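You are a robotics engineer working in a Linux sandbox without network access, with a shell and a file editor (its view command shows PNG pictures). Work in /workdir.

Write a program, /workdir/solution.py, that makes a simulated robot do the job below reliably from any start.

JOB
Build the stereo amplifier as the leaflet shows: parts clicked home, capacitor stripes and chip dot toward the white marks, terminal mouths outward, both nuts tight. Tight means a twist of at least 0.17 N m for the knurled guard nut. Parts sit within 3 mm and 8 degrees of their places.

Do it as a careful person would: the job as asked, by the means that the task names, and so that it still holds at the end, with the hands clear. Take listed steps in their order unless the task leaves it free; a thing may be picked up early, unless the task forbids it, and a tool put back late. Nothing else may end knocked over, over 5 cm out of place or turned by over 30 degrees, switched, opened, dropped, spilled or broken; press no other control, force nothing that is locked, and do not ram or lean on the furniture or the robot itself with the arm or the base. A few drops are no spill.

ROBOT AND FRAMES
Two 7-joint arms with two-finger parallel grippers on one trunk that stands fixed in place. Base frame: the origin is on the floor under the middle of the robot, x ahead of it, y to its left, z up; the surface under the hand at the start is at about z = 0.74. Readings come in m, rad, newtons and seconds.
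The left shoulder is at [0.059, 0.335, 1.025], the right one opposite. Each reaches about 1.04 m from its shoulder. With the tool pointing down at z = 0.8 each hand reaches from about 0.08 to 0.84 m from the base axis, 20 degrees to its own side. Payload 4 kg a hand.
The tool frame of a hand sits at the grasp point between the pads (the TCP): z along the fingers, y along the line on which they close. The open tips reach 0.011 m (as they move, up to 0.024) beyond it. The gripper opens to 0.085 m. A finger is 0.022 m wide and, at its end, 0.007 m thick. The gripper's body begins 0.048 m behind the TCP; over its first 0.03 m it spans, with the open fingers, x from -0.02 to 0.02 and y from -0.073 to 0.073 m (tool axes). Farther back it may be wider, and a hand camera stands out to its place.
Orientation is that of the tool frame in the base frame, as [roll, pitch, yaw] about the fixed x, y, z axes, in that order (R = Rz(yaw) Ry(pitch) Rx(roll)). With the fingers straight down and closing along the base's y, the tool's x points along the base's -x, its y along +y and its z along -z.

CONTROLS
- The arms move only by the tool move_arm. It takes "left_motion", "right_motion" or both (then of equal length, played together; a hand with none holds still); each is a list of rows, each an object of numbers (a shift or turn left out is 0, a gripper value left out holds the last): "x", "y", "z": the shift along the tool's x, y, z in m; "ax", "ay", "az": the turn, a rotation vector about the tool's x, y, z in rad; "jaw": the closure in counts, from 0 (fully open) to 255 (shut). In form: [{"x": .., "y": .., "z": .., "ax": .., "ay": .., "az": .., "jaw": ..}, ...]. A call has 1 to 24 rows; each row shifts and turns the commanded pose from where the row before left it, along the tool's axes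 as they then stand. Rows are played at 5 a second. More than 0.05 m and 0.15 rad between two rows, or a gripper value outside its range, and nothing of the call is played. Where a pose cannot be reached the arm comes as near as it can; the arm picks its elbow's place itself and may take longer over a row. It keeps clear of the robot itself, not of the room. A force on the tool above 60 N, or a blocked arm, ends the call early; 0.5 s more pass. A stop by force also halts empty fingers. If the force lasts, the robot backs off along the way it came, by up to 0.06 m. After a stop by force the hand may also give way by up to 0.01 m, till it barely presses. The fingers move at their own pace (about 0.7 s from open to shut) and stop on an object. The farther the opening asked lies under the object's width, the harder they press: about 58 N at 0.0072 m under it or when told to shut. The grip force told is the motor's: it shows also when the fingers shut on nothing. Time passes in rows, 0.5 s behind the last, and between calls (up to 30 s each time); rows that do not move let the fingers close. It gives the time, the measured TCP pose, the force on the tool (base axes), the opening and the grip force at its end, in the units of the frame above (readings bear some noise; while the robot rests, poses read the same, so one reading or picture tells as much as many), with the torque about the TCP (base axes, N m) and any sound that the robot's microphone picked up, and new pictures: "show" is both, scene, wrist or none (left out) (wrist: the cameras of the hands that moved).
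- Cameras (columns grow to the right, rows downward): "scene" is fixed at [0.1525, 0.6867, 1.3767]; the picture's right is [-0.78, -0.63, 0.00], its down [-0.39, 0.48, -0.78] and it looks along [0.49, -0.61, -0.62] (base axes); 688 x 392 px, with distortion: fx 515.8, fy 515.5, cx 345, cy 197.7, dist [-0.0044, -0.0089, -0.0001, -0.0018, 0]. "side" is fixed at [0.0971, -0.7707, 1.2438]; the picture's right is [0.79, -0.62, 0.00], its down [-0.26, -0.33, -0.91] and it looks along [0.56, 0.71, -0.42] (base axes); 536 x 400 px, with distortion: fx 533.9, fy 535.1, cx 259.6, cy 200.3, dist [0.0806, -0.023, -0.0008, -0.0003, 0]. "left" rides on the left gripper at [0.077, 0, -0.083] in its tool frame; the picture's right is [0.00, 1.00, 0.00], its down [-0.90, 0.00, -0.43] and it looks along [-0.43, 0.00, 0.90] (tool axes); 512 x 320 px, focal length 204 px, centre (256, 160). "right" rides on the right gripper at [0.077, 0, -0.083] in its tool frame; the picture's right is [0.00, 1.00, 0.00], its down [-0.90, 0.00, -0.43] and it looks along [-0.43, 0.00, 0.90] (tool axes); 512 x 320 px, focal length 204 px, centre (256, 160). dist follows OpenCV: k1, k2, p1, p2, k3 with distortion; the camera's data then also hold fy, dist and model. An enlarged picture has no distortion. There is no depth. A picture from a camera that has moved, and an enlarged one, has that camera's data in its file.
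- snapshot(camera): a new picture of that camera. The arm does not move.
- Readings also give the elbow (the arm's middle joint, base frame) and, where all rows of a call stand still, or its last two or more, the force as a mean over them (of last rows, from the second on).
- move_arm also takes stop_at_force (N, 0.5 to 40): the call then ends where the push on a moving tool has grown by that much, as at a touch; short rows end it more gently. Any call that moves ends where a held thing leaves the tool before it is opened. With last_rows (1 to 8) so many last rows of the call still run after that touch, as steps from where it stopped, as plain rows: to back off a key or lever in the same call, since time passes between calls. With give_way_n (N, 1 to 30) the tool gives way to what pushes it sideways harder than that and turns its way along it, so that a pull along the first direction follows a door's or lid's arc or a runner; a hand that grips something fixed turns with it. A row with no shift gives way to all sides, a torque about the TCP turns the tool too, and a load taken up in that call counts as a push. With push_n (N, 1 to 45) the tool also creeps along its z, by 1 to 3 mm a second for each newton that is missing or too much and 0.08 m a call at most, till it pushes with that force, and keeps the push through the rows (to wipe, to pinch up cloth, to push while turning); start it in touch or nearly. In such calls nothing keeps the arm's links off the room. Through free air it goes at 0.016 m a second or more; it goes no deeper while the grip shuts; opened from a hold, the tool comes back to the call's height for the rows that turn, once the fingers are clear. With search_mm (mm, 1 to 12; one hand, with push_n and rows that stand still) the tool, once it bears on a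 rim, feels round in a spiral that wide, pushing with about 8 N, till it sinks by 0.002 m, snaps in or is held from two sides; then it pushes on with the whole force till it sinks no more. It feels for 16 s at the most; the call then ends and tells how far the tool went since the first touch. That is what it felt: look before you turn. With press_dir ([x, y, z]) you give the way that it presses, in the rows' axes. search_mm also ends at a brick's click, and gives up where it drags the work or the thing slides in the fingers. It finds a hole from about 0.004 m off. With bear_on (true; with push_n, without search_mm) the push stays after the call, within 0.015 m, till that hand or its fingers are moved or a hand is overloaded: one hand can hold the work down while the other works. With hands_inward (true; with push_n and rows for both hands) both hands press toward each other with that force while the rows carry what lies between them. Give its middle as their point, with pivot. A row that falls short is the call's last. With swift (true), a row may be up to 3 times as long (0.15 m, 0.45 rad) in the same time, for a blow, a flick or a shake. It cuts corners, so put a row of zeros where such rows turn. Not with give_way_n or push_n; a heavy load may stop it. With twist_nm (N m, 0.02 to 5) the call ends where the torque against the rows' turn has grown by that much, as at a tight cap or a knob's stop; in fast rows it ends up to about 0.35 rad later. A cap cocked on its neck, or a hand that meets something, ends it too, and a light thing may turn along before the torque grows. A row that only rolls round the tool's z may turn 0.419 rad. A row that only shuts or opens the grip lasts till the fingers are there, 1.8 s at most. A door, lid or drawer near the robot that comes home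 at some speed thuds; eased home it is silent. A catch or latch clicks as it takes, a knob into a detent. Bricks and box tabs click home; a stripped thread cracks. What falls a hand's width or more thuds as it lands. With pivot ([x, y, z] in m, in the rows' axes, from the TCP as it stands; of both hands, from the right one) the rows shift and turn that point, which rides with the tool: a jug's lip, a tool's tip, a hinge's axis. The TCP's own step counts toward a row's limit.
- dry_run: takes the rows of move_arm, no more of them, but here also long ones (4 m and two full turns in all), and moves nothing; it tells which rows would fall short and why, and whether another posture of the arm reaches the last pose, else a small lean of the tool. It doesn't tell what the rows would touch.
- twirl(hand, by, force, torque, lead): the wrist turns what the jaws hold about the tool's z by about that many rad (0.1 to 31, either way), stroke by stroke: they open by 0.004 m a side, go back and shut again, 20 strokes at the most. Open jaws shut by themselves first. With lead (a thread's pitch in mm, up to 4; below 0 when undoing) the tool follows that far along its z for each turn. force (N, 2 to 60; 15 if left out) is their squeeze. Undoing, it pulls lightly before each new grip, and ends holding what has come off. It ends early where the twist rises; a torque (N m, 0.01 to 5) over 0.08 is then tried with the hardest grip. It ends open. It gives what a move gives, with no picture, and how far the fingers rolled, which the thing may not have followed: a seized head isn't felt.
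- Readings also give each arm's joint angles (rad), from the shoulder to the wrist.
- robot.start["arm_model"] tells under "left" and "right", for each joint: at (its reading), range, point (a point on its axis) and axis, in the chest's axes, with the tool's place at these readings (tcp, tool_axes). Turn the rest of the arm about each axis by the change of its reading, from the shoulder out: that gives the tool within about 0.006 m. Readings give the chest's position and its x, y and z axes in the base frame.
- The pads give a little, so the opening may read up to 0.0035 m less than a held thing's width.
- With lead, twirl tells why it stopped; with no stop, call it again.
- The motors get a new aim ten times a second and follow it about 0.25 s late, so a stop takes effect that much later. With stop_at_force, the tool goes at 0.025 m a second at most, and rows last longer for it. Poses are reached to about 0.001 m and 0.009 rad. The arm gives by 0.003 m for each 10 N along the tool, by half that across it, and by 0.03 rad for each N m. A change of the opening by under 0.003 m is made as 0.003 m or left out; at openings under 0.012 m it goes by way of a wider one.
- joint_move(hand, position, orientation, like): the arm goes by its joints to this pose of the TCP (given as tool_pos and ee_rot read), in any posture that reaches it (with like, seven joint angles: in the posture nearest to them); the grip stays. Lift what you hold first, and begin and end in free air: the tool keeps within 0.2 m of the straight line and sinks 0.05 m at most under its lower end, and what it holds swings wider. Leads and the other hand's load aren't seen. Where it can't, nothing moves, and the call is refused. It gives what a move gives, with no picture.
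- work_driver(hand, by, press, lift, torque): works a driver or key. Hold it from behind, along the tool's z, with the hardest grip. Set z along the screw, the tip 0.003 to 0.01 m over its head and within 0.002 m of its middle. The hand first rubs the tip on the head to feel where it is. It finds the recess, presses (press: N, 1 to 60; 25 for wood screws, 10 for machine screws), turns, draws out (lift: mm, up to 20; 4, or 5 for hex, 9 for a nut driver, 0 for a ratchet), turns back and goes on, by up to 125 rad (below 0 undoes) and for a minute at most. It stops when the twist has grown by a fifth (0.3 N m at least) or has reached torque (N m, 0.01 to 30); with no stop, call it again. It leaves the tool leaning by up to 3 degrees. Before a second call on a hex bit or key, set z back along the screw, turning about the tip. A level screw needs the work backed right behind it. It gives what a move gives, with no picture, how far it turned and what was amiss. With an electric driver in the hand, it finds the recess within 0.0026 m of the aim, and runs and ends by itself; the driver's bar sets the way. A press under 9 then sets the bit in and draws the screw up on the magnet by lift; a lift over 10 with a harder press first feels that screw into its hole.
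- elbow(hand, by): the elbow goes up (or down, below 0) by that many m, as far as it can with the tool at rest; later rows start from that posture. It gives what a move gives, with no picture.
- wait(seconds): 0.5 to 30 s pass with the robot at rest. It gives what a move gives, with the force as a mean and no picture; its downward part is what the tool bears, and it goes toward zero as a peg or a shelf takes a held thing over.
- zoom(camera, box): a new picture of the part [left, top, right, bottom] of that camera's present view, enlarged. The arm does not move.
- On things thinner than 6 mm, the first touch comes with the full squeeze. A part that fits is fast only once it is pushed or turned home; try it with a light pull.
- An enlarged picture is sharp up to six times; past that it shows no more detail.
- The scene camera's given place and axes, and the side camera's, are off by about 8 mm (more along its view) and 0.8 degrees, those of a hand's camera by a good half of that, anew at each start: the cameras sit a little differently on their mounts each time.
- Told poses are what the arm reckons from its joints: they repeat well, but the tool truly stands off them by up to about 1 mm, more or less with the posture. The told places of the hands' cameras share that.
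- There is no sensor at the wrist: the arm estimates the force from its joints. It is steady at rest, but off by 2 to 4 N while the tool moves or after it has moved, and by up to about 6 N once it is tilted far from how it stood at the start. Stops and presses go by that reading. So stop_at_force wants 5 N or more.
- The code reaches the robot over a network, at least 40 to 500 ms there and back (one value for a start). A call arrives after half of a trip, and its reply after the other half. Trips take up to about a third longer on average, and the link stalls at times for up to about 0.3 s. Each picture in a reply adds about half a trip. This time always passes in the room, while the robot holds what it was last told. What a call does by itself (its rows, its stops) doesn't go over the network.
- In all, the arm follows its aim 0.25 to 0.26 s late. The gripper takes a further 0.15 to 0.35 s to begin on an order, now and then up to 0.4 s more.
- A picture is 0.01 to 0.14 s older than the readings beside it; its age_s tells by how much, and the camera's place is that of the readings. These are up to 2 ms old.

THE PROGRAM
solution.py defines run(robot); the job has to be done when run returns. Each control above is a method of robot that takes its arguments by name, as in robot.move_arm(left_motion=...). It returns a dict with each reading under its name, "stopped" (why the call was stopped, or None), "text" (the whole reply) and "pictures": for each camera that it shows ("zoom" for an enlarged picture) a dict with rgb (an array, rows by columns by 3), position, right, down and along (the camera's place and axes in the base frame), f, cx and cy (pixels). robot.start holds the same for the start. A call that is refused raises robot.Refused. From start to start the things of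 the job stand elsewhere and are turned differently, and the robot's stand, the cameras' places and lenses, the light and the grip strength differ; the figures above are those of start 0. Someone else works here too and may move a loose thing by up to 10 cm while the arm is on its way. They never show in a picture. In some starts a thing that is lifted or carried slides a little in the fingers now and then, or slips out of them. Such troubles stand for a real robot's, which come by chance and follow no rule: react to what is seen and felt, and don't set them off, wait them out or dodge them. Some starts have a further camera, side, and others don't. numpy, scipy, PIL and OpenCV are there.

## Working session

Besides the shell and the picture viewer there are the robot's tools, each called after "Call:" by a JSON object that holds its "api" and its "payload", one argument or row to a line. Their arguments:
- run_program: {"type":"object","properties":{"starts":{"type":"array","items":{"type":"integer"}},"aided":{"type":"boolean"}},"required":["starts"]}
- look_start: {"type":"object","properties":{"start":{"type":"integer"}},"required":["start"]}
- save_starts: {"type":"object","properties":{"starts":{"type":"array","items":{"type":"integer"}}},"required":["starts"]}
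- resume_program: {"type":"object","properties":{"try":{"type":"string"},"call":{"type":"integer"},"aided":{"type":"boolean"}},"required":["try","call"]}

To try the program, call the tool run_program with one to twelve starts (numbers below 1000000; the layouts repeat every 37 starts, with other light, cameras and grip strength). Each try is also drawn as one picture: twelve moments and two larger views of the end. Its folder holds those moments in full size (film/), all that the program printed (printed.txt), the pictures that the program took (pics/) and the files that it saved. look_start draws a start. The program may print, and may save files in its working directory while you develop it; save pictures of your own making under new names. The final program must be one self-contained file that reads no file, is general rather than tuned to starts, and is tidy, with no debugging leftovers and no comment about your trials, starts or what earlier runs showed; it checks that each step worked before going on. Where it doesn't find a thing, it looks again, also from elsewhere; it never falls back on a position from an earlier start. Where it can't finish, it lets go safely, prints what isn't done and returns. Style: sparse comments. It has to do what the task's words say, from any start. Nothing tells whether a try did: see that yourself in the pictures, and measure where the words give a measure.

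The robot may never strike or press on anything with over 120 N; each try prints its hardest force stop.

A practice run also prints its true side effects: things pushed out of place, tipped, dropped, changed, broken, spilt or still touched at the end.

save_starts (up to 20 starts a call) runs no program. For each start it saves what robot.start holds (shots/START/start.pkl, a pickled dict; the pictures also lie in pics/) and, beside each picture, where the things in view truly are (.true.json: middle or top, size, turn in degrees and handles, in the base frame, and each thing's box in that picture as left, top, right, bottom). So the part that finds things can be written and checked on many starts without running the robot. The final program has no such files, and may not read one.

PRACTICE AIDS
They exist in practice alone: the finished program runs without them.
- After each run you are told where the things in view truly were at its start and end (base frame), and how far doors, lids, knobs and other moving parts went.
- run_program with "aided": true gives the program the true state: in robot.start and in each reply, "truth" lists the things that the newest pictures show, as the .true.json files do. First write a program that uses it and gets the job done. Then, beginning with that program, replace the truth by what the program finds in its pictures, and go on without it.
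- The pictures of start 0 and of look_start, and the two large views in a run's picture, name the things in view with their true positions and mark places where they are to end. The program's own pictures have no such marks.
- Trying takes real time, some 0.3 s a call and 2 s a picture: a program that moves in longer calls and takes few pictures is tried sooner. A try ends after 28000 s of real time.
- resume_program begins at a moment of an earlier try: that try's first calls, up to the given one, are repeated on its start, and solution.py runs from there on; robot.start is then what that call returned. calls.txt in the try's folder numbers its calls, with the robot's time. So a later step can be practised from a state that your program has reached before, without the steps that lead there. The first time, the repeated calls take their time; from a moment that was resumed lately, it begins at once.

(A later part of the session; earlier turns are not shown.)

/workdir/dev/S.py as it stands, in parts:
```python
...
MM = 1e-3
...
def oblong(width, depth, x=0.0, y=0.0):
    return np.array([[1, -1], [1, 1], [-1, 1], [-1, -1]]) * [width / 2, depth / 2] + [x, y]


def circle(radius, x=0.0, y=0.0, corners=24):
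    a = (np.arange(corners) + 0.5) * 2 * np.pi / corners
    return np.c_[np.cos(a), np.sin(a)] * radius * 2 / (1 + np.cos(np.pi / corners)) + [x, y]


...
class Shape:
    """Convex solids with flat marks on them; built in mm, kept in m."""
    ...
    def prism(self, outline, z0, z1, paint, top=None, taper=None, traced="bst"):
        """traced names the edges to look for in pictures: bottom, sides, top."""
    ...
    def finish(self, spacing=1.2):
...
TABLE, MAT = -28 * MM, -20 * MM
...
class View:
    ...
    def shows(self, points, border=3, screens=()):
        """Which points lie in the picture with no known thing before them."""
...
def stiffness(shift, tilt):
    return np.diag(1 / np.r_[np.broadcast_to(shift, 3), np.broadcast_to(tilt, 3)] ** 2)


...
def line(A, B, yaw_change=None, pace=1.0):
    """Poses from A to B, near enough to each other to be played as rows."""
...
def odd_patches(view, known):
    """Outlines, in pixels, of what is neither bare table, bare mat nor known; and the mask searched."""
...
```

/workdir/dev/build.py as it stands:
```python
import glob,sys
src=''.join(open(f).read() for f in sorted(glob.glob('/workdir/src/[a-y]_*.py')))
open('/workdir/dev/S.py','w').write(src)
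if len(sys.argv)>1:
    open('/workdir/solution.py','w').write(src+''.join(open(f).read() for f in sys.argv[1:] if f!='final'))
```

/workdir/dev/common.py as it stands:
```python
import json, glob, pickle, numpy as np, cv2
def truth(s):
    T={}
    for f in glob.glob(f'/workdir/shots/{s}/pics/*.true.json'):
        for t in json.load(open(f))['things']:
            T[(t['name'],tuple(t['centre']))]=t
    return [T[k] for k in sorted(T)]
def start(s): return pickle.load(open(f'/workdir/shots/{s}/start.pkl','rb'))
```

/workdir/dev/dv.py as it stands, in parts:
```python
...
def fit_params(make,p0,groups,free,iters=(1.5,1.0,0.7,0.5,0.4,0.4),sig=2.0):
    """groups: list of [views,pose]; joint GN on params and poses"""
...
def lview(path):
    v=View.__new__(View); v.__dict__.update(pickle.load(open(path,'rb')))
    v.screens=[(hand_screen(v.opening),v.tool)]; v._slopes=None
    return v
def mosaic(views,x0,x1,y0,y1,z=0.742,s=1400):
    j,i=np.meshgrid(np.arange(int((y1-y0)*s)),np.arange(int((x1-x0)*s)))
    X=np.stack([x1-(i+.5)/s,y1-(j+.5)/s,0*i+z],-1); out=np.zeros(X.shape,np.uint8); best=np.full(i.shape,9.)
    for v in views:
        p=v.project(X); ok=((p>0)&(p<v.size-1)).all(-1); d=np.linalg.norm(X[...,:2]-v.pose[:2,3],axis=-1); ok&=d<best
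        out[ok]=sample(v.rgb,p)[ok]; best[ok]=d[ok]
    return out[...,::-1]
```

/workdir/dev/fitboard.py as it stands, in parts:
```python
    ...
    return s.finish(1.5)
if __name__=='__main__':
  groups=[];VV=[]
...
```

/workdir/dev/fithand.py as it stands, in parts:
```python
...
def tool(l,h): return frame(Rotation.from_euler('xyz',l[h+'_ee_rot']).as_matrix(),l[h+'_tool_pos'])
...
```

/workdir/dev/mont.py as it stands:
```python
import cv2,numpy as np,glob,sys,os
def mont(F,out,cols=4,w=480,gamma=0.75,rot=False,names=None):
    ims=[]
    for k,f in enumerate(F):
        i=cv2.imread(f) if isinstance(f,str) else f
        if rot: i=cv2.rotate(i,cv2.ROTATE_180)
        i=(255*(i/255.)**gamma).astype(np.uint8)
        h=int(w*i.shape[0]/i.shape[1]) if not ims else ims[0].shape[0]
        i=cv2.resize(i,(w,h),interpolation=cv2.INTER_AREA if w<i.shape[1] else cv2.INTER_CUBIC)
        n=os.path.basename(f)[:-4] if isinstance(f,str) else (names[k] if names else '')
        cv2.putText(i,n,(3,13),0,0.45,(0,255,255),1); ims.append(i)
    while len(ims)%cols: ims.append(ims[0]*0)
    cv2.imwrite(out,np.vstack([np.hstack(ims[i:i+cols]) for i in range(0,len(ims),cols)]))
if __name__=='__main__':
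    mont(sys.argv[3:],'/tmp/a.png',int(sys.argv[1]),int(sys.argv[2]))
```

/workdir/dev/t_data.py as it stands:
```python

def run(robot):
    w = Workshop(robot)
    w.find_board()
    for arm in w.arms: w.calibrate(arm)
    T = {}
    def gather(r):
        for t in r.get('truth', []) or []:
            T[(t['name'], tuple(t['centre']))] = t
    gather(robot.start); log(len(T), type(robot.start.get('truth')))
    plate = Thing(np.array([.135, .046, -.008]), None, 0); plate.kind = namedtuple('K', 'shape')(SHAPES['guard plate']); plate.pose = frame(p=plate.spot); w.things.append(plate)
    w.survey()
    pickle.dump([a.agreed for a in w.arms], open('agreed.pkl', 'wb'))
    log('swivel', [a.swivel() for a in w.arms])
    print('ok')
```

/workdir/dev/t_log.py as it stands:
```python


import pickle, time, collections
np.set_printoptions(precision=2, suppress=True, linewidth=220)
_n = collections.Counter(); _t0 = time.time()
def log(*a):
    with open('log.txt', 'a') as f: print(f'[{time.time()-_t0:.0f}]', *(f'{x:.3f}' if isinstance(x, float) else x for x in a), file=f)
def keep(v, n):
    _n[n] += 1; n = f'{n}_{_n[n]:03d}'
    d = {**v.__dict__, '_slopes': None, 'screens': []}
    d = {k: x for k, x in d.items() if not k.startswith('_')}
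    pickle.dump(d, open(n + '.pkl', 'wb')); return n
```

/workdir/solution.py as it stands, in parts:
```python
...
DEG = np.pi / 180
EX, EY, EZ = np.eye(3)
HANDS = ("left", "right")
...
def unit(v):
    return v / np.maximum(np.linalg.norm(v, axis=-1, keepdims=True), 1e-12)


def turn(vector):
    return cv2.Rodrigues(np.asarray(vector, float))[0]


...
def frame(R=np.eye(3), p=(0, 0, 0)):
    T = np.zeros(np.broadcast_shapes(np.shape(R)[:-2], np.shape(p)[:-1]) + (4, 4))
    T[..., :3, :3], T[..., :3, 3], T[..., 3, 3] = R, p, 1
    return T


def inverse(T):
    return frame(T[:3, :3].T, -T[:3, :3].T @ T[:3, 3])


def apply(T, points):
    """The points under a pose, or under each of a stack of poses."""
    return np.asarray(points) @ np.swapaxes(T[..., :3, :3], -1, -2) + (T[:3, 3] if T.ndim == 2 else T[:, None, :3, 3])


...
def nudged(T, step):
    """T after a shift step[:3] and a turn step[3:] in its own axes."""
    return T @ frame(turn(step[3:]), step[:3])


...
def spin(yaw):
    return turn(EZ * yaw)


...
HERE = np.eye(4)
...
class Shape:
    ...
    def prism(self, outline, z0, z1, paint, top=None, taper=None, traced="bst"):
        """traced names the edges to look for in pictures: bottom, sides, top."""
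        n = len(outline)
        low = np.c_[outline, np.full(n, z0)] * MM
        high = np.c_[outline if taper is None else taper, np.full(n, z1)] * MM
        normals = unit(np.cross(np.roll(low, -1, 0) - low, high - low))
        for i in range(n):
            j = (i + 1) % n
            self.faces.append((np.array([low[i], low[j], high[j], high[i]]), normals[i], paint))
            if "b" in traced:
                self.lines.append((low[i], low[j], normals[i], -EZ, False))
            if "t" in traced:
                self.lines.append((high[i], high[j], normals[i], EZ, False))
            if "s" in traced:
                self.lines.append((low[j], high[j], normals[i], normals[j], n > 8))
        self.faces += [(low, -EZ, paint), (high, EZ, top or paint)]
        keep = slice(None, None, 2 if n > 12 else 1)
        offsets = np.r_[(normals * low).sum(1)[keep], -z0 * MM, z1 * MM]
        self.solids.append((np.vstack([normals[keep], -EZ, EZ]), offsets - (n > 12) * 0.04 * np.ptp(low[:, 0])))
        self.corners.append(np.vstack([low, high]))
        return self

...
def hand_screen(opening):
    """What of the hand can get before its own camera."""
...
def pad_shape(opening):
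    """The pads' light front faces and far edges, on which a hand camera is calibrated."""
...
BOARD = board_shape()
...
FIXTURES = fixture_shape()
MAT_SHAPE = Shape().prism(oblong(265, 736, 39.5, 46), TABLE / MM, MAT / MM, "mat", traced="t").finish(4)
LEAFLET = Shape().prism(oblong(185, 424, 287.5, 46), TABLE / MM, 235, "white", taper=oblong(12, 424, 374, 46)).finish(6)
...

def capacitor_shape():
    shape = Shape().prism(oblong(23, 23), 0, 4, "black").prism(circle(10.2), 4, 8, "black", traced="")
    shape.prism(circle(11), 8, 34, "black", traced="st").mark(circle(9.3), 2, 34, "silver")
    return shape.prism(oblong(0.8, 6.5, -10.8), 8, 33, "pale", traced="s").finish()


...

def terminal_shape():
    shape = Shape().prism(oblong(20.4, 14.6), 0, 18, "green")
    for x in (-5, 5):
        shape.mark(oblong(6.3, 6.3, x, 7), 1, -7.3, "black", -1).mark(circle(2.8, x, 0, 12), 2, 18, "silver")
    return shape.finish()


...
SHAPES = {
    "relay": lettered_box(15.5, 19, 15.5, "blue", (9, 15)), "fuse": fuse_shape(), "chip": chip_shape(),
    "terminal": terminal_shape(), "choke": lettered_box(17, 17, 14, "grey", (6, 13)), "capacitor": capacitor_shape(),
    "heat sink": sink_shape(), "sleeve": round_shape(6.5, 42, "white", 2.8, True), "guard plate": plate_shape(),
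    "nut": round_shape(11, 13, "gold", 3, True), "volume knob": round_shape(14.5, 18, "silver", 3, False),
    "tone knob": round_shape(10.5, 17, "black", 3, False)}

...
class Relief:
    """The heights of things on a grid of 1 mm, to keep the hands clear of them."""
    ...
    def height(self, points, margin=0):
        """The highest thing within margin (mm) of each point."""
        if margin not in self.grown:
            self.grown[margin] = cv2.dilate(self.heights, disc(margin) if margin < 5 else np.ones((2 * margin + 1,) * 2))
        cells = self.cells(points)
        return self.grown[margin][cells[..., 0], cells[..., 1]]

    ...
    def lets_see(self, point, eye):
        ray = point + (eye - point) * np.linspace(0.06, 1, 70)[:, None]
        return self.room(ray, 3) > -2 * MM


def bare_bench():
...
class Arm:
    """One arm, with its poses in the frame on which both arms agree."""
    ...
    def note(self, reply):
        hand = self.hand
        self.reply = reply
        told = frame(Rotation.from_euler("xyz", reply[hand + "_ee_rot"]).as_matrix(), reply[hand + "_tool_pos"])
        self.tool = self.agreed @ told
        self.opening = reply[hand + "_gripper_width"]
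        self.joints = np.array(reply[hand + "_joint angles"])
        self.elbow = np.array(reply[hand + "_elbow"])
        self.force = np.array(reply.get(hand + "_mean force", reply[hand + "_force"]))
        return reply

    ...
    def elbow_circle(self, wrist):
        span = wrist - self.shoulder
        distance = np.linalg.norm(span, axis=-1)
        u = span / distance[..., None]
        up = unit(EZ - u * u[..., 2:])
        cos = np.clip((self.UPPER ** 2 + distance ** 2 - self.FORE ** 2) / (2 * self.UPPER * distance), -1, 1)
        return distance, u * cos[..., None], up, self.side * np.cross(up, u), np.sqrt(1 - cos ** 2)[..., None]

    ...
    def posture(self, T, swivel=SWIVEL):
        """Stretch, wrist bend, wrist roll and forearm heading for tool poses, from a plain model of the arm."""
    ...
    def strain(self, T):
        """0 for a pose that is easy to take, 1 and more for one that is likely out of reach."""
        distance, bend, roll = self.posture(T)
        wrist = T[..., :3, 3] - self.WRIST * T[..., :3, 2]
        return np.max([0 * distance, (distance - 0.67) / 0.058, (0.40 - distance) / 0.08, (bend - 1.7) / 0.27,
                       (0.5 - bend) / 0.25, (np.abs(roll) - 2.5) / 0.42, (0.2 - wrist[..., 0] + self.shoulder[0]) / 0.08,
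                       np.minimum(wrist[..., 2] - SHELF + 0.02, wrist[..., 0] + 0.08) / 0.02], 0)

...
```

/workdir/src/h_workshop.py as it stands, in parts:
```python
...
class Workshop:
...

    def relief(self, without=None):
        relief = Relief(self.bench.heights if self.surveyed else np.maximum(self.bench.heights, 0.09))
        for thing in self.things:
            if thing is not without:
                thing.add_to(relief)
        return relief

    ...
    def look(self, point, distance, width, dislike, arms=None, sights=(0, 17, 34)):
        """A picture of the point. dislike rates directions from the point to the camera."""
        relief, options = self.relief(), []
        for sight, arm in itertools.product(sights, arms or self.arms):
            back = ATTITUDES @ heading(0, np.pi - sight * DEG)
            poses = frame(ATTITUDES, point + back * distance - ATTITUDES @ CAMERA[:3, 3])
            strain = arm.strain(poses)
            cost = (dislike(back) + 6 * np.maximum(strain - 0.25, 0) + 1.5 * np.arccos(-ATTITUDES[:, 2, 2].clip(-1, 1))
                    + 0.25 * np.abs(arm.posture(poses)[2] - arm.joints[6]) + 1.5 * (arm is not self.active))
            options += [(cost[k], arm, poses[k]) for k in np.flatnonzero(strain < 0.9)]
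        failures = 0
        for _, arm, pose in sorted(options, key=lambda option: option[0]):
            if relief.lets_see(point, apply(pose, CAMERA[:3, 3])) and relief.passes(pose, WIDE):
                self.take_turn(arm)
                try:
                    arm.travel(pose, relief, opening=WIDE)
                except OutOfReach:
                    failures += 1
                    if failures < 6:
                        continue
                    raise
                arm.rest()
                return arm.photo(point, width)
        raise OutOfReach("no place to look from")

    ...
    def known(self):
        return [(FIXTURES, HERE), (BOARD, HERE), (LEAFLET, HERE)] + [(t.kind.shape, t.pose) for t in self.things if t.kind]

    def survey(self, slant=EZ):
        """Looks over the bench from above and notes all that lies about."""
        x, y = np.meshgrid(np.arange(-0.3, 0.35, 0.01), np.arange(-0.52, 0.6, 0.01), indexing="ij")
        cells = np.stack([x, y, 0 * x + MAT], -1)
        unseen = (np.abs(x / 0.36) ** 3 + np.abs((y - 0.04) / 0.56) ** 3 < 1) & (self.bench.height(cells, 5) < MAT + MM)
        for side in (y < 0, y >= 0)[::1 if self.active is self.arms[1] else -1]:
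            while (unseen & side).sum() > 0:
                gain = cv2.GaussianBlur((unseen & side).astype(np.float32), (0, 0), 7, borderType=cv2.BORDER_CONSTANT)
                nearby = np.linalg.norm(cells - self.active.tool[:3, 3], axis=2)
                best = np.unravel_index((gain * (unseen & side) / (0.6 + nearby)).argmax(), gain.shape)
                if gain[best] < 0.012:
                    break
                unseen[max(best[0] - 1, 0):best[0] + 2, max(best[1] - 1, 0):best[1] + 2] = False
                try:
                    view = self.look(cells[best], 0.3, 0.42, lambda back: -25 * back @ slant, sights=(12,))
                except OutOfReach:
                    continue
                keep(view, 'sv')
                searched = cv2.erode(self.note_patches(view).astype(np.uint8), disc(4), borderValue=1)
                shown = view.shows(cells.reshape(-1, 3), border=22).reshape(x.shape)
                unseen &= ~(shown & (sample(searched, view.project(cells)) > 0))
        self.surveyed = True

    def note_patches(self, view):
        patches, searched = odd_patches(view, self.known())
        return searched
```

```bash
cd /workdir/dev; cat > mock.py <<'E'
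"""Offline kinematic stand-in, only for catching logic errors."""
import sys, importlib.util, os
from common import *
from scipy.spatial.transform import Rotation as Ro
spec=importlib.util.spec_from_file_location('sol','/workdir/solution.py'); S=importlib.util.module_from_spec(spec); sys.modules['sol']=S; spec.loader.exec_module(S)
globals().update({k:v for k,v in vars(S).items() if not k.startswith('__') and k not in('start','truth','run')})
COL={'blue':(70,140,200),'lettered blue':(120,165,205),'red':(205,55,50),'black':(45,45,47),'grey':(120,122,122),'lettered grey':(100,102,102),'white':(225,220,205),'pale':(170,170,160),
 'green':(80,175,95),'silver':(160,160,160),'gold':(200,150,50),'orange':(215,105,40),'hole':(30,30,30),'mat':(135,170,140),'pcb':(20,70,160),'table':(160,155,145),'pad':(150,150,150)}
NAME={'sleeve':'sleeve','sink':'heat sink','plate':'guard plate','chip':'chip','relay':'relay','fuse':'fuse','capacitor':'capacitor','choke':'choke','block':'terminal','knob':'tone knob','nut':'nut'}
class Mock:
    class Refused(Exception): pass
    def __init__(self,s):
        self.rng=np.random.default_rng(s); st=start(s); self.st=st; self.calls=0; self.pics=0; self.t=0
        T=truth(s); c=[t for t in T if 'chassis' in t['name']][0]['centre']; self.B=frame(p=[c[0],c[1]-.046,.768])
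        self.parts=[]; bench=bare_bench()
        for t in T:
            n=NAME.get(t['name'].split()[-1])
            if not n: continue
            if 'volume' in t['name']: n='volume knob'
            tilt=t['tilt']*DEG; R=turn(EY*tilt) if n=='fuse' else turn(-EX*tilt)
            if n=='capacitor': R=R@spin(self.rng.integers(2)*np.pi)
            R=spin((t['yaw']+90)*DEG)@R
            p=np.array(t['centre'])-self.B[:3,3]-R@SHAPES[n].middle
            if any(q[0]==n and np.linalg.norm(q[1][:3,3]-p)<.005 for q in self.parts): continue
            self.parts.append([n,frame(R,p)])
        for n,k in (('nut',2),('tone knob',2),('volume knob',1),('sleeve',2),('terminal',2),('choke',2),('capacitor',2),('relay',1),('chip',1),('fuse',1),('heat sink',1)):
            while sum(q[0]==n for q in self.parts)<k:
                p=np.array([self.rng.uniform(-.2,.25),self.rng.uniform(-.4,-.15),0]); z=bench.height(p,16)
                if z<-.019 and abs(z-bench.height(p+[.016,.016,0]))+abs(z-bench.height(p-[.016,.016,0]))<1e-4 and all(np.linalg.norm(q[1][:2,3]-p[:2])>.05 for q in self.parts):
                    p[2]=z; self.parts.append([n,frame(p=p)])
        self.T={h:frame(Ro.from_euler('xyz',st[h+'_ee_rot']).as_matrix(),st[h+'_tool_pos']) for h in HANDS}
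        self.w={h:.0853 for h in HANDS}; self.held={h:None for h in HANDS}
        self.start=dict(st); self.model={h:Arm(self,h) for h in HANDS}
        self.X={h:nudged(HERE,np.r_[self.rng.normal(0,2e-3,3),self.rng.normal(0,.004,3)]) for h in HANDS}
    def reply(self,stopped=None,text=''):
        r={'stopped':stopped,'text':text,'pictures':{},'time_s':self.t}; self.calls+=1
        for h in HANDS:
            a=self.model[h]; T=self.T[h]; d,b,roll=a.posture(T)
            _,f,up,out,sn=a.elbow_circle(T[:3,3]-a.WRIST*T[:3,2])
            r.update({h+'_tool_pos':T[:3,3].tolist(),h+'_ee_rot':Ro.from_matrix(T[:3,:3]).as_euler('xyz').tolist(),h+'_gripper_width':self.w[h],h+'_force':[0,0,0],h+'_ft_torque':[0,0,0],h+'_grasp_force':0,
              h+'_joint angles':[0,0,0,0,0,b,roll],h+'_elbow':a.shoulder+a.UPPER*(f+sn*(np.cos(.45)*up+np.sin(.45)*out))})
        return r
    def step(self,T,row): return nudged(T,np.array([row.get(k,0) for k in('x','y','z','ax','ay','az')],float))
    def ok(self,h,A,B):
        a=self.model[h]; d,b,r=a.posture(B); return .33<d<.733 and b<2.08 and abs(r)<3.05 and (abs(r-a.posture(A)[2])<2.5)
    def dry_run(self,**kw):
        for h in HANDS:
            T=self.T[h]
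            for row in kw.get(h+'_motion',[]):
                N=self.step(T,row)
                if not self.ok(h,T,N): return {'text':'would fall short'}
                T=N
        return {'text':'every row is in reach'}
    def move_arm(self,**kw):
        for h in HANDS:
            rows=kw.get(h+'_motion',[]); assert len(rows)<=24
            for row in rows:
                v=np.array([row.get(k,0) for k in('x','y','z','ax','ay','az')])
                assert np.linalg.norm(v[:3])<=.05 and np.linalg.norm(v[3:])<=.15,row
                N=self.step(self.T[h],row); self.t+=.2
                if not self.ok(h,self.T[h],N): return self.reply(None,'out of reach')
                stop=self.advance(h,N,kw)
                if stop: return self.reply(stop,stop)
                if 'jaw' in row: self.jaw(h,np.interp(row['jaw'],[0,100,170,200,230,255],[.0853,.0525,.0285,.0184,.0088,0]))
            if rows and 'push_n' in kw: return self.push(h,kw)
        self.t+=.5
        return self.reply()
    def advance(self,h,N,kw): self.T[h]=N
    def jaw(self,h,w): self.w[h]=w
    def wait(self,seconds): self.t+=seconds; return self.reply()
    def elbow(self,hand,by): return self.reply()
    def snapshot(self,camera): return {'pictures':{camera:self.render(camera,[0,0,512,320])}}
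    def zoom(self,camera,box): return {'pictures':{'zoom':self.render(camera,box)}}
    def render(self,h,box):
        self.pics+=1; a=self.model[h]; told=self.T[h]@a.camera; k=512/(box[2]-box[0]); C=inverse(told@self.X[h])
        f=a.f*k; c=(a.centre-box[:2])*k; im=np.full((640,1024,3),COL['table'],np.uint8)
        def poly(P,col):
            P=np.vstack([q for p,n in zip(P,np.roll(P,-1,0)) for q in ([p] if p[2]>.02 else [])+([p+(n-p)*(.02-p[2])/(n[2]-p[2])] if (p[2]>.02)!=(n[2]>.02) else [])] or [np.zeros((0,3))])
            if len(P)>2: cv2.fillConvexPoly(im,np.rint(np.clip((c+f*P[:,:2]/P[:,2:])*2-.5,-2e4,2e4)*16).astype(np.int32),tuple(map(float,col)),cv2.LINE_8,4)
        def faces(shape,T,ren={}):
            M=C@T; out=[]
            for P,n,paint in shape.faces:
                Q=apply(M,P)
                if (M[:3,:3]@n)@Q[0]<0: out.append([np.linalg.norm(Q.mean(0)),Q,np.array(COL[ren.get(paint,paint)])*(.62+.38*(T[:3,:3]@n)@unit(np.array([.3,.2,1]))),P,n,[]])
            for o,ax,lv,n,paint in shape.marks:
                for F in out:
                    if F[4]@n>.99 and abs(F[3][0][ax]-lv)<1e-3: F[5].append((apply(M,np.insert(o,ax,lv,axis=1)),np.array(COL[paint])*F[2].sum()/np.sum(COL[ren.get(shape.faces[0][2],shape.faces[0][2])]).clip(1)))
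            return out
        def paint(L):
            for F in L:
                poly(F[1],F[2])
                for Q,col in F[5]: poly(Q,col)
        paint(faces(MAT_SHAPE,self.B)); paint(faces(LEAFLET,self.B)); fx=faces(FIXTURES,self.B); bd=faces(BOARD,self.B,{'blue':'pcb'})
        big=lambda F:np.ptp(F[3],axis=0).max()>.14
        paint([F for F in fx if big(F)]); paint([F for F in bd if big(F)])
        L=[F for F in fx+bd if not big(F)]
        for part in self.parts: L+=faces(SHAPES[part[0]],self.pose_of(part))
        paint(sorted(L,key=lambda F:-F[0]))
        hs=hand_screen(self.w[h]); hs.faces=hs.faces[:12]; paint(sorted(faces(hs,self.T[h]),key=lambda F:-F[0]))
        for o,ax,lv,n,_ in pad_shape(self.w[h]).marks: poly(apply(C@self.T[h],np.insert(o,ax,lv,axis=1)),COL['pad'])
        im=cv2.GaussianBlur(cv2.resize(im,(512,320),interpolation=cv2.INTER_AREA),(0,0),.7)
        im=np.clip(im+self.rng.normal(0,1.5,im.shape),0,255).astype(np.uint8)
        return dict(rgb=im,position=told[:3,3],right=told[:3,0],down=told[:3,1],along=told[:3,2],f=f,cx=c[0],cy=c[1])
    def pose_of(self,part):
        for h in HANDS:
            if self.held[h] and self.held[h][0] is part: return self.T[h]@self.held[h][1]
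        return self.B@part[1]
if __name__=='__main__':
    import time
    os.makedirs('/tmp/mock',exist_ok=True); os.chdir('/tmp/mock')
    for s in map(int,sys.argv[1:]):
        os.system('rm -f /tmp/mock/*'); m=Mock(s); t=time.time(); S.run(m); print(s,'calls',m.calls,'pics',m.pics,'robot s',round(m.t),'cpu',round(time.time()-t))
E
cd ..; python3 - <<'E'
s=open('/workdir/src/h_workshop.py').read()
s=s.replace('''    def relief(self, without=None):
        relief = Relief(self.bench.heights if self.surveyed else np.maximum(self.bench.heights, 0.09))
''','''    def relief(self, without=None, wary=True):
        relief = Relief(np.maximum(self.bench.heights, 0.09) if wary and not self.surveyed else self.bench.heights)
''')
s=s.replace("relief, options = self.relief(), []","relief, seen, options = self.relief(), self.relief(wary=False), []")
s=s.replace("if relief.lets_see(point,","if seen.lets_see(point + EZ * 0.008,")
open('/workdir/src/h_workshop.py','w').write(s)
E
cd dev; python3 build.py t_log.py t_data.py; python3 mock.py 22; cat /tmp/mock/log.txt
```

```text
ok
22 calls 143 pics 72 robot s 180 cpu 10
[1] cal left 0 0.873
[1] cal left 0 0.858
[1] cal left 90 0.882
[1] cal left 180 0.822
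[1] mount 0.992 [-1.41  0.88  2.32  0.46  0.21  0.35] board [-0.89  2.18  0.66 -0.04 -0.05  0.02] [-0.   0.  -0.2  0.9 -0.1 -0.  -0.  -0.  -0.2 -0.4 -0.1 -0.2 -0.1 -0.   0.5 -0.5 -0.7  0.1  0.1  0.  -0.  -0.2  0.4  0.1 -0.  -0.  -0.   0.   0.3  0.  -0.5  0.3]
[2] cal right 0 0.873
[2] cal right 0 0.891
[2] cal right 90 0.855
[2] cal right 180 0.828
[2] mount 0.993 [-1.17 -1.78 -3.5  -0.28 -0.   -0.15] board [-1.04  2.2   0.63 -0.01 -0.04  0.21] [ 0.  -0.1 -0.2  0.7 -0.6  0.2 -0.5 -0.1 -0.  -1.6  0.2 -0.5  0.1  0.3  0.4  0.3 -0.9  0.1  0.3 -0.1 -0.2 -0.1  0.9  0.1 -0.2  0.   0.   0.  -0.  -0.4 -0.4  0.1]
[2] 0 <class 'NoneType'>
[10] swivel [np.float64(0.4497186140532766), np.float64(0.4495463301544717)]
```

```bash
cd /workdir; python3 - <<'E'
s=open('/workdir/src/h_workshop.py').read()
a=s.index("    def survey(self"); 
s=s[:a]+'''    def survey(self, slant=EZ):
        """Looks over the bench from above and notes all that lies about."""
        x, y = np.meshgrid(np.arange(-0.3, 0.35, 0.01), np.arange(-0.52, 0.6, 0.01), indexing="ij")
        cells = np.stack([x, y, 0 * x + MAT + 0.006], -1)
        unseen = np.abs((x - 0.01) / 0.33) ** 2.5 + np.abs((y - 0.03) / 0.53) ** 2.5 < 1
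        unseen &= self.relief(wary=False).height(cells, 8) < MAT + MM
        for side in (y < 0, y >= 0)[::1 if self.active is self.arms[1] else -1]:
            while True:
                gain = cv2.GaussianBlur((unseen & side).astype(np.float32), (0, 0), 6, borderType=cv2.BORDER_CONSTANT)
                nearby = np.linalg.norm(cells - self.active.tool[:3, 3], axis=2)
                i, j = np.unravel_index((gain * (unseen & side) / (0.6 + nearby)).argmax(), gain.shape)
                if gain[i, j] < 0.02 or not unseen[i, j]:
                    break
                unseen[max(i - 2, 0):i + 3, max(j - 2, 0):j + 3] = False
                try:
                    view = self.look(cells[i, j], 0.3, 0.44, lambda back: -25 * back @ slant, sights=(14,))
                except OutOfReach:
                    continue
                log('sv', cells[i, j], float(gain[i, j]), keep(view, 'sv'))
                self.note_patches(view)
                unseen[unseen] = ~view.shows(cells[unseen], 14, self.known())
        self.surveyed = True

    def note_patches(self, view):
        patches, searched = odd_patches(view, self.known())
        return searched
'''
open('/workdir/src/h_workshop.py','w').write(s)
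E
cd dev; python3 build.py t_log.py t_data.py; python3 mock.py 36 22; grep sv /tmp/mock/log.txt
```

```text
ok
36 calls 57 pics 29 robot s 94 cpu 5
ok
22 calls 51 pics 26 robot s 86 cpu 4
[8] sv [-0.04 -0.24 -0.01] 0.977 sv_018
[8] sv [ 0.2  -0.25 -0.01] 0.784 sv_019
[8] sv [-0.14 -0.39 -0.01] 0.614 sv_020
[8] sv [-0.23 -0.07 -0.01] 0.564 sv_021
[8] sv [ 0.12 -0.43 -0.01] 0.414 sv_022
[8] sv [ 0.17 -0.04 -0.01] 0.071 sv_023
[8] sv [-0.28 -0.22 -0.01] 0.060 sv_024
[9] sv [-0.19  0.17 -0.01] 0.924 sv_025
[9] sv [-0.1   0.41 -0.01] 0.918 sv_026
[9] sv [ 0.19  0.34 -0.01] 0.804 sv_027
[9] sv [ 0.05  0.53 -0.01] 0.241 sv_028
[9] sv [-0.24  0.3  -0.01] 0.262 sv_029
[9] sv [ 0.02  0.24 -0.01] 0.060 sv_030
[9] sv [ 0.3   0.29 -0.01] 0.051 sv_031
```

Call:
{"api": "run_program", "payload": {
  "starts": [22,10,5]
}}

```text
start 22: the program ran to its end; ended at 115 s after 96 calls; force stops 0; side effects: none; picture: runs/010_start22/film.png
truly, at the start (base frame, m): amplifier chassis middle [0.621, 0.15, 0.787], turned -90.0 degrees; spacer sleeve middle [0.579, -0.189, 0.769], turned -113.0 degrees; spacer sleeve middle [0.553, -0.035, 0.769], turned 31.0 degrees; heat sink middle [0.52, 0.392, 0.758], turned 129.0 degrees; guard plate middle [0.756, 0.15, 0.762], turned -90.0 degrees; amplifier chip middle [0.401, 0.272, 0.746], turned -41.0 degrees; relay middle [0.671, 0.333, 0.756], turned 3.0 degrees; blade fuse middle [0.577, 0.433, 0.751], turned -64.0 degrees; smoothing capacitor middle [0.589, 0.503, 0.759], turned -66.0 degrees; output choke middle [0.654, 0.385, 0.755], turned 169.0 degrees; terminal block middle [0.579, -0.097, 0.755], turned 149.0 degrees; small tone knob middle [0.928, -0.094, 0.748], turned 28.0 degrees; knurled guard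 nut middle [0.529, -0.13, 0.754], turned -86.0 degrees; smoothing capacitor middle [0.618, 0.336, 0.759], turned -69.0 degrees; output choke middle [0.791, 0.374, 0.755], turned 118.0 degrees; terminal block middle [0.66, -0.251, 0.747], turned -151.0 degrees
truly, at the end (base frame, m): amplifier chassis middle [0.621, 0.15, 0.787], turned -90.0 degrees; spacer sleeve middle [0.579, -0.189, 0.769], turned -113.0 degrees; spacer sleeve middle [0.553, -0.035, 0.769], turned 31.0 degrees; heat sink middle [0.52, 0.392, 0.758], turned 129.0 degrees; guard plate middle [0.756, 0.15, 0.762], turned -90.0 degrees; amplifier chip middle [0.401, 0.272, 0.746], turned -41.0 degrees; relay middle [0.671, 0.333, 0.756], turned 3.0 degrees; blade fuse middle [0.577, 0.433, 0.751], turned -64.0 degrees; smoothing capacitor middle [0.589, 0.503, 0.759], turned -66.0 degrees; output choke middle [0.654, 0.385, 0.755], turned 169.0 degrees; terminal block middle [0.579, -0.097, 0.755], turned 149.0 degrees; knurled guard nut middle [0.529, -0.13, 0.754], turned -86.0 degrees; smoothing capacitor middle [0.618, 0.336, 0.759], turned -69.0 degrees; output choke middle [0.791, 0.374, 0.755], turned 118.0 degrees; terminal block middle [0.66, -0.251, 0.747], turned -151.0 degrees; small tone knob middle [0.728, -0.269, 0.748], turned -64.0 degrees
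ok

start 10: the program ran to its end; ended at 137 s after 107 calls; force stops 0; side effects: none; picture: runs/010_start10/film.png
truly, at the start (base frame, m): amplifier chassis middle [0.571, 0.05, 0.787], turned -90.0 degrees; spacer sleeve middle [0.7, -0.107, 0.769], turned -92.0 degrees; spacer sleeve middle [0.64, -0.297, 0.769], turned -34.0 degrees; heat sink middle [0.834, 0.308, 0.751], turned 145.0 degrees; guard plate middle [0.706, 0.05, 0.762], turned -90.0 degrees; amplifier chip middle [0.569, 0.364, 0.754], turned -134.0 degrees; relay middle [0.515, 0.378, 0.756], turned 101.0 degrees; blade fuse middle [0.764, 0.097, 0.743], turned -87.0 degrees; smoothing capacitor middle [0.804, 0.381, 0.751], turned 74.0 degrees; output choke middle [0.614, 0.475, 0.747], turned -82.0 degrees; terminal block middle [0.677, -0.336, 0.747], turned -100.0 degrees; small tone knob middle [0.738, -0.3, 0.756], turned 24.0 degrees; knurled guard nut middle [0.713, -0.38, 0.746], turned 165.0 degrees; smoothing capacitor middle [0.731, 0.402, 0.759], turned 68.0 degrees; output choke middle [0.406, 0.353, 0.747], turned 109.0 degrees; terminal block middle [0.556, -0.139, 0.755], turned 149.0 degrees
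truly, at the end (base frame, m): amplifier chassis middle [0.571, 0.05, 0.787], turned -90.0 degrees; spacer sleeve middle [0.7, -0.107, 0.769], turned -92.0 degrees; spacer sleeve middle [0.64, -0.297, 0.769], turned -34.0 degrees; heat sink middle [0.834, 0.308, 0.751], turned 145.0 degrees; guard plate middle [0.706, 0.05, 0.762], turned -90.0 degrees; amplifier chip middle [0.569, 0.364, 0.754], turned -134.0 degrees; relay middle [0.515, 0.378, 0.756], turned 101.0 degrees; blade fuse middle [0.764, 0.097, 0.743], turned -87.0 degrees; smoothing capacitor middle [0.804, 0.381, 0.751], turned 74.0 degrees; output choke middle [0.614, 0.475, 0.747], turned -82.0 degrees; terminal block middle [0.677, -0.336, 0.747], turned -100.0 degrees; small tone knob middle [0.738, -0.3, 0.756], turned 24.0 degrees; knurled guard nut middle [0.713, -0.38, 0.746], turned 165.0 degrees; smoothing capacitor middle [0.731, 0.402, 0.759], turned 68.0 degrees; output choke middle [0.406, 0.353, 0.747], turned 109.0 degrees; terminal block middle [0.556, -0.139, 0.755], turned 149.0 degrees
ok

start 5: the program ran to its end; ended at 127 s after 102 calls; force stops 0; side effects: none; picture: runs/010_start5/film.png
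truly, at the start (base frame, m): amplifier chassis middle [0.571, 0.15, 0.787], turned -90.0 degrees; spacer sleeve middle [0.356, -0.075, 0.761], turned 143.0 degrees; spacer sleeve middle [0.602, -0.242, 0.761], turned 104.0 degrees; heat sink middle [0.43, 0.58, 0.751], turned 50.0 degrees; guard plate middle [0.706, 0.15, 0.762], turned -90.0 degrees; amplifier chip middle [0.456, 0.108, 0.748], turned 121.0 degrees; relay middle [0.722, 0.511, 0.756], turned -81.0 degrees; blade fuse middle [0.638, 0.461, 0.751], turned -36.0 degrees; smoothing capacitor middle [0.654, 0.37, 0.759], turned -149.0 degrees; output choke middle [0.642, 0.555, 0.747], turned 116.0 degrees; terminal block middle [0.432, 0.01, 0.747], turned -58.0 degrees; small tone knob middle [0.722, -0.132, 0.756], turned -99.0 degrees; knurled guard nut middle [0.639, -0.341, 0.746], turned 14.0 degrees; smoothing capacitor middle [0.593, 0.534, 0.755], turned 124.0 degrees; output choke middle [0.506, 0.392, 0.755], turned -163.0 degrees; terminal block middle [0.605, -0.297, 0.747], turned 59.0 degrees
truly, at the end (base frame, m): amplifier chassis middle [0.571, 0.15, 0.787], turned -90.0 degrees; spacer sleeve middle [0.356, -0.075, 0.761], turned 143.0 degrees; spacer sleeve middle [0.602, -0.242, 0.761], turned 104.0 degrees; heat sink middle [0.43, 0.58, 0.751], turned 50.0 degrees; guard plate middle [0.706, 0.15, 0.762], turned -90.0 degrees; amplifier chip middle [0.456, 0.108, 0.748], turned 121.0 degrees; relay middle [0.722, 0.511, 0.756], turned -81.0 degrees; blade fuse middle [0.638, 0.461, 0.751], turned -36.0 degrees; smoothing capacitor middle [0.654, 0.37, 0.759], turned -149.0 degrees; output choke middle [0.642, 0.555, 0.747], turned 116.0 degrees; terminal block middle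 [0.432, 0.01, 0.747], turned -58.0 degrees; small tone knob middle [0.722, -0.132, 0.756], turned -99.0 degrees; knurled guard nut middle [0.639, -0.341, 0.746], turned 14.0 degrees; smoothing capacitor middle [0.593, 0.534, 0.755], turned 124.0 degrees; output choke middle [0.506, 0.392, 0.755], turned -163.0 degrees; terminal block middle [0.605, -0.297, 0.747], turned 59.0 degrees
ok
```

```bash
cd /workdir; grep -hv ' sv ' runs/010_*/log.txt; tail -1 runs/010_start5/log.txt; tail -12 runs/010_start5/calls.txt | cut -c1-150
```

```text
[12] cal left 0 0.824
[14] cal left 0 0.808
[19] cal left 90 0.806
[24] cal left 180 0.850
[24] mount 0.962 [-0.01 -0.99  7.09  0.35 -0.41  0.41] board [-0.07  0.29 -0.86  0.06 -0.    0.02] [-0.3  0.2  0.  -0.3  0.3 -0.  -0.5  0.3  0.3  0.7 -0.5  0.2  0.1 -0.7 -0.7  0.5 -1.  -0.1  0.8  0.1  0.3 -0.3  1.5 -0.  -0.7 -0.1  0.   0.1  0.3  0.1 -0.  -0.5]
[37] cal right 0 0.816
[42] cal right 0 0.813
[47] cal right 90 0.813
[52] cal right 180 0.832
[52] mount 0.981 [-1.25  2.58  5.28  0.21  0.33 -0.02] board [-1.34 -0.14 -0.97 -0.02  0.07 -0.05] [ 0.2  0.4  0.5 -1.3  1.4  0.   0.   0.5  0.1 -0.   0.3 -0.1  0.3 -0.6 -0.5 -0.1 -0.7  0.4 -0.7 -0.4 -0.1  1.   0.  -0.3  0.5 -0.5 -0.   0.1  0.1  0.2  0.6  0.2]
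[52] 0 <class 'NoneType'>
[123] swivel [np.float64(0.6218041178528526), np.float64(-0.09135603353738256)]
[12] cal left 0 0.825
[22] cal left 0 0.782
[26] cal left 90 0.793
[30] cal left 180 0.834
[30] mount 0.976 [ 2.71  3.46 -1.54  0.24 -0.15  0.25] board [ 0.79 -2.85 -1.62  0.08 -0.01  0.11] [ 0.5 -0.6 -0.3  1.  -1.6  0.2  0.4  0.1  0.8 -0.1  0.7  0.3 -0.   0.7 -0.6 -0.8 -0.5 -0.3 -1.1 -0.2  0.2  0.8  0.9 -0.2  0.9 -0.3  0.  -0.1 -0.2  0.  -0.1 -0.7]
[42] cal right 0 0.835
[44] cal right 0 0.840
[49] cal right 90 0.805
[52] cal right 180 0.801
[52] mount 0.980 [-1.59 -1.07 -0.07 -0.11  0.12 -0.07] board [ 1.28 -0.74 -1.13  0.07 -0.03  0.2 ] [-0.3 -0.4 -0.1 -0.  -0.1  0.1 -0.3 -0.2  0.   0.8 -0.6 -0.1  0.4 -0.  -0.5 -1.5 -0.8  0.3  0.1  0.7  0.6  1.2  3.9 -0.3 -0.2  0.3 -0.  -0.1 -0.4 -0.2 -0.3 -0.6]
[52] 0 <class 'NoneType'>
[109] swivel [np.float64(0.19910519127824902), np.float64(0.028812630250462892)]
[11] cal left 0 0.814
[14] cal left 0 0.802
[18] cal left 90 0.814
[23] cal left 180 0.858
[23] mount 0.962 [ 0.64  1.43 -1.42  0.55  0.41 -0.13] board [-2.76  0.24 -0.83  0.07  0.03  0.11] [-0.1  0.4  0.6 -0.4  0.5  0.5  0.2  0.   0.2  0.8  0.1  0.1  0.  -0.2 -0.5  0.2 -0.8 -0.3 -0.1 -0.2 -0.2  0.   0.4 -0.2  0.  -0.2  0.  -0.1  0.5 -0.2  0.3 -0.6]
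[35] cal right 0 0.836
[39] cal right 0 0.798
[46] cal right 90 0.789
[49] cal right 180 0.814
[50] mount 0.977 [-1.99 -3.77  0.38 -0.04 -0.02 -0.18] board [-1.43  0.61 -1.66  0.01 -0.07  0.12] [-0.6 -0.3  0.1 -0.2 -0.2  0.  -0.3 -1.2  0.2  1.2 -0.5  0.   0.6  0.5 -0.2 -1.7 -1.7  0.4  0.3  0.9 -0.   0.4  2.9 -0.5 -0.6  0.5 -0.1 -0.2 -0.2 -0.1 -0.6 -0. ]
[50] 0 <class 'NoneType'>
[118] swivel [np.float64(0.10163515402941842), np.float64(0.09331877130142764)]
[118] swivel [np.float64(0.10163515402941842), np.float64(0.09331877130142764)]
91 110.6 s dry_run
92 113.3 s move_arm
93 114.4 s wait
94 114.6 s zoom
95 114.9 s dry_run
96 118.4 s move_arm
97 119.6 s wait
98 119.7 s zoom
99 120.0 s dry_run
100 125.2 s move_arm
101 126.4 s wait
102 126.6 s zoom
```

```bash
cd /workdir/dev; cat > q.py <<'E'
from dv import *
from mont import mont
runs=['010_start22','010_start10','010_start5']
ims=[]
for run in runs:
    vs=[lview(f) for f in sorted(glob.glob(f'/workdir/runs/{run}/sv_*.pkl'))]
    G=lambda:[[vs,HERE.copy(),(HERE,stiffness(1e-6,1e-6))]]
    def mat(p):
        s=Shape().prism(oblong(p['x1']-p['x0'],p['y1']-p['y0'],(p['x1']+p['x0'])/2,(p['y1']+p['y0'])/2),-28,p['z'],'m',traced='t'); return s.finish(3.97)
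    fit_params(mat,dict(x0=-93,x1=172,y0=-322,y1=414,z=-20),G(),['x0','x1','y0','y1'],iters=(6,4,3,2,1.5))
    def tr(p): return Shape().prism(circle(p['r'],p['x'],p['y']),-9,p['z'],'m',traced='t').finish(2)
    fit_params(tr,dict(r=42,x=4.5,y=166.5,z=25),G(),['r','x','y','z'],iters=(6,4,3,2,1.5),sig=5)
    def pl(p): return Shape().prism(oblong(p['w'],p['l'],p['x'],p['y']),-8,p['z'],'m',traced='t').finish(2.97)
    fit_params(pl,dict(w=46,l=218,x=135,y=46,z=-3),G(),['w','l','x','y','z'],iters=(4,3,2,1.5),sig=5)
    im=mosaic(vs,-.12,.26,-.36,.45,z=-.02,s=2000).copy()
    P=lambda x,y:(int((450-y)*2),int((260-x)*2))
    for x in range(-100,260,50): cv2.line(im,P(x,450),P(x,440),(0,0,255)); cv2.putText(im,str(x),P(x,438),0,.4,(0,0,255))
    for y in range(-350,450,50): cv2.line(im,P(260,y),P(250,y),(0,0,255)); cv2.putText(im,str(y),P(243,y),0,.4,(0,0,255))
    for sh in (FIXTURES,LEAFLET,MAT_SHAPE):
        for c in sh.corners: cv2.polylines(im,[np.array([P(*q[:2]) for q in c[:len(c)//2]*1e3])],True,(255,0,255))
    ims.append(im)
cv2.imwrite('/tmp/a.png',np.vstack(ims[1:]))
E
python3 q.py
```

```text
x0=-92.65 x1=173.26 y0=-321.29 y1=413.64
r=38.02(±0.30) x=5.95(±0.17) y=170.93(±0.31) z=19.02(±0.29)
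w=46.40 l=217.92(±0.06) x=135.45 y=46.04 z=-2.41(±0.06)
x0=-93.02 x1=172.87 y0=-321.81 y1=412.90
r=42.17 x=5.38(±0.07) y=165.48(±0.05) z=25.52(±0.11)
w=46.59 l=217.31(±0.10) x=135.19 y=45.84(±0.05) z=-2.36(±0.12)
x0=-92.92 x1=172.93 y0=-321.03 y1=413.45
r=42.47 x=4.81(±0.06) y=167.38(±0.08) z=26.26(±0.10)
w=46.48 l=218.08(±0.06) x=135.48 y=45.80 z=-2.06(±0.06)
```

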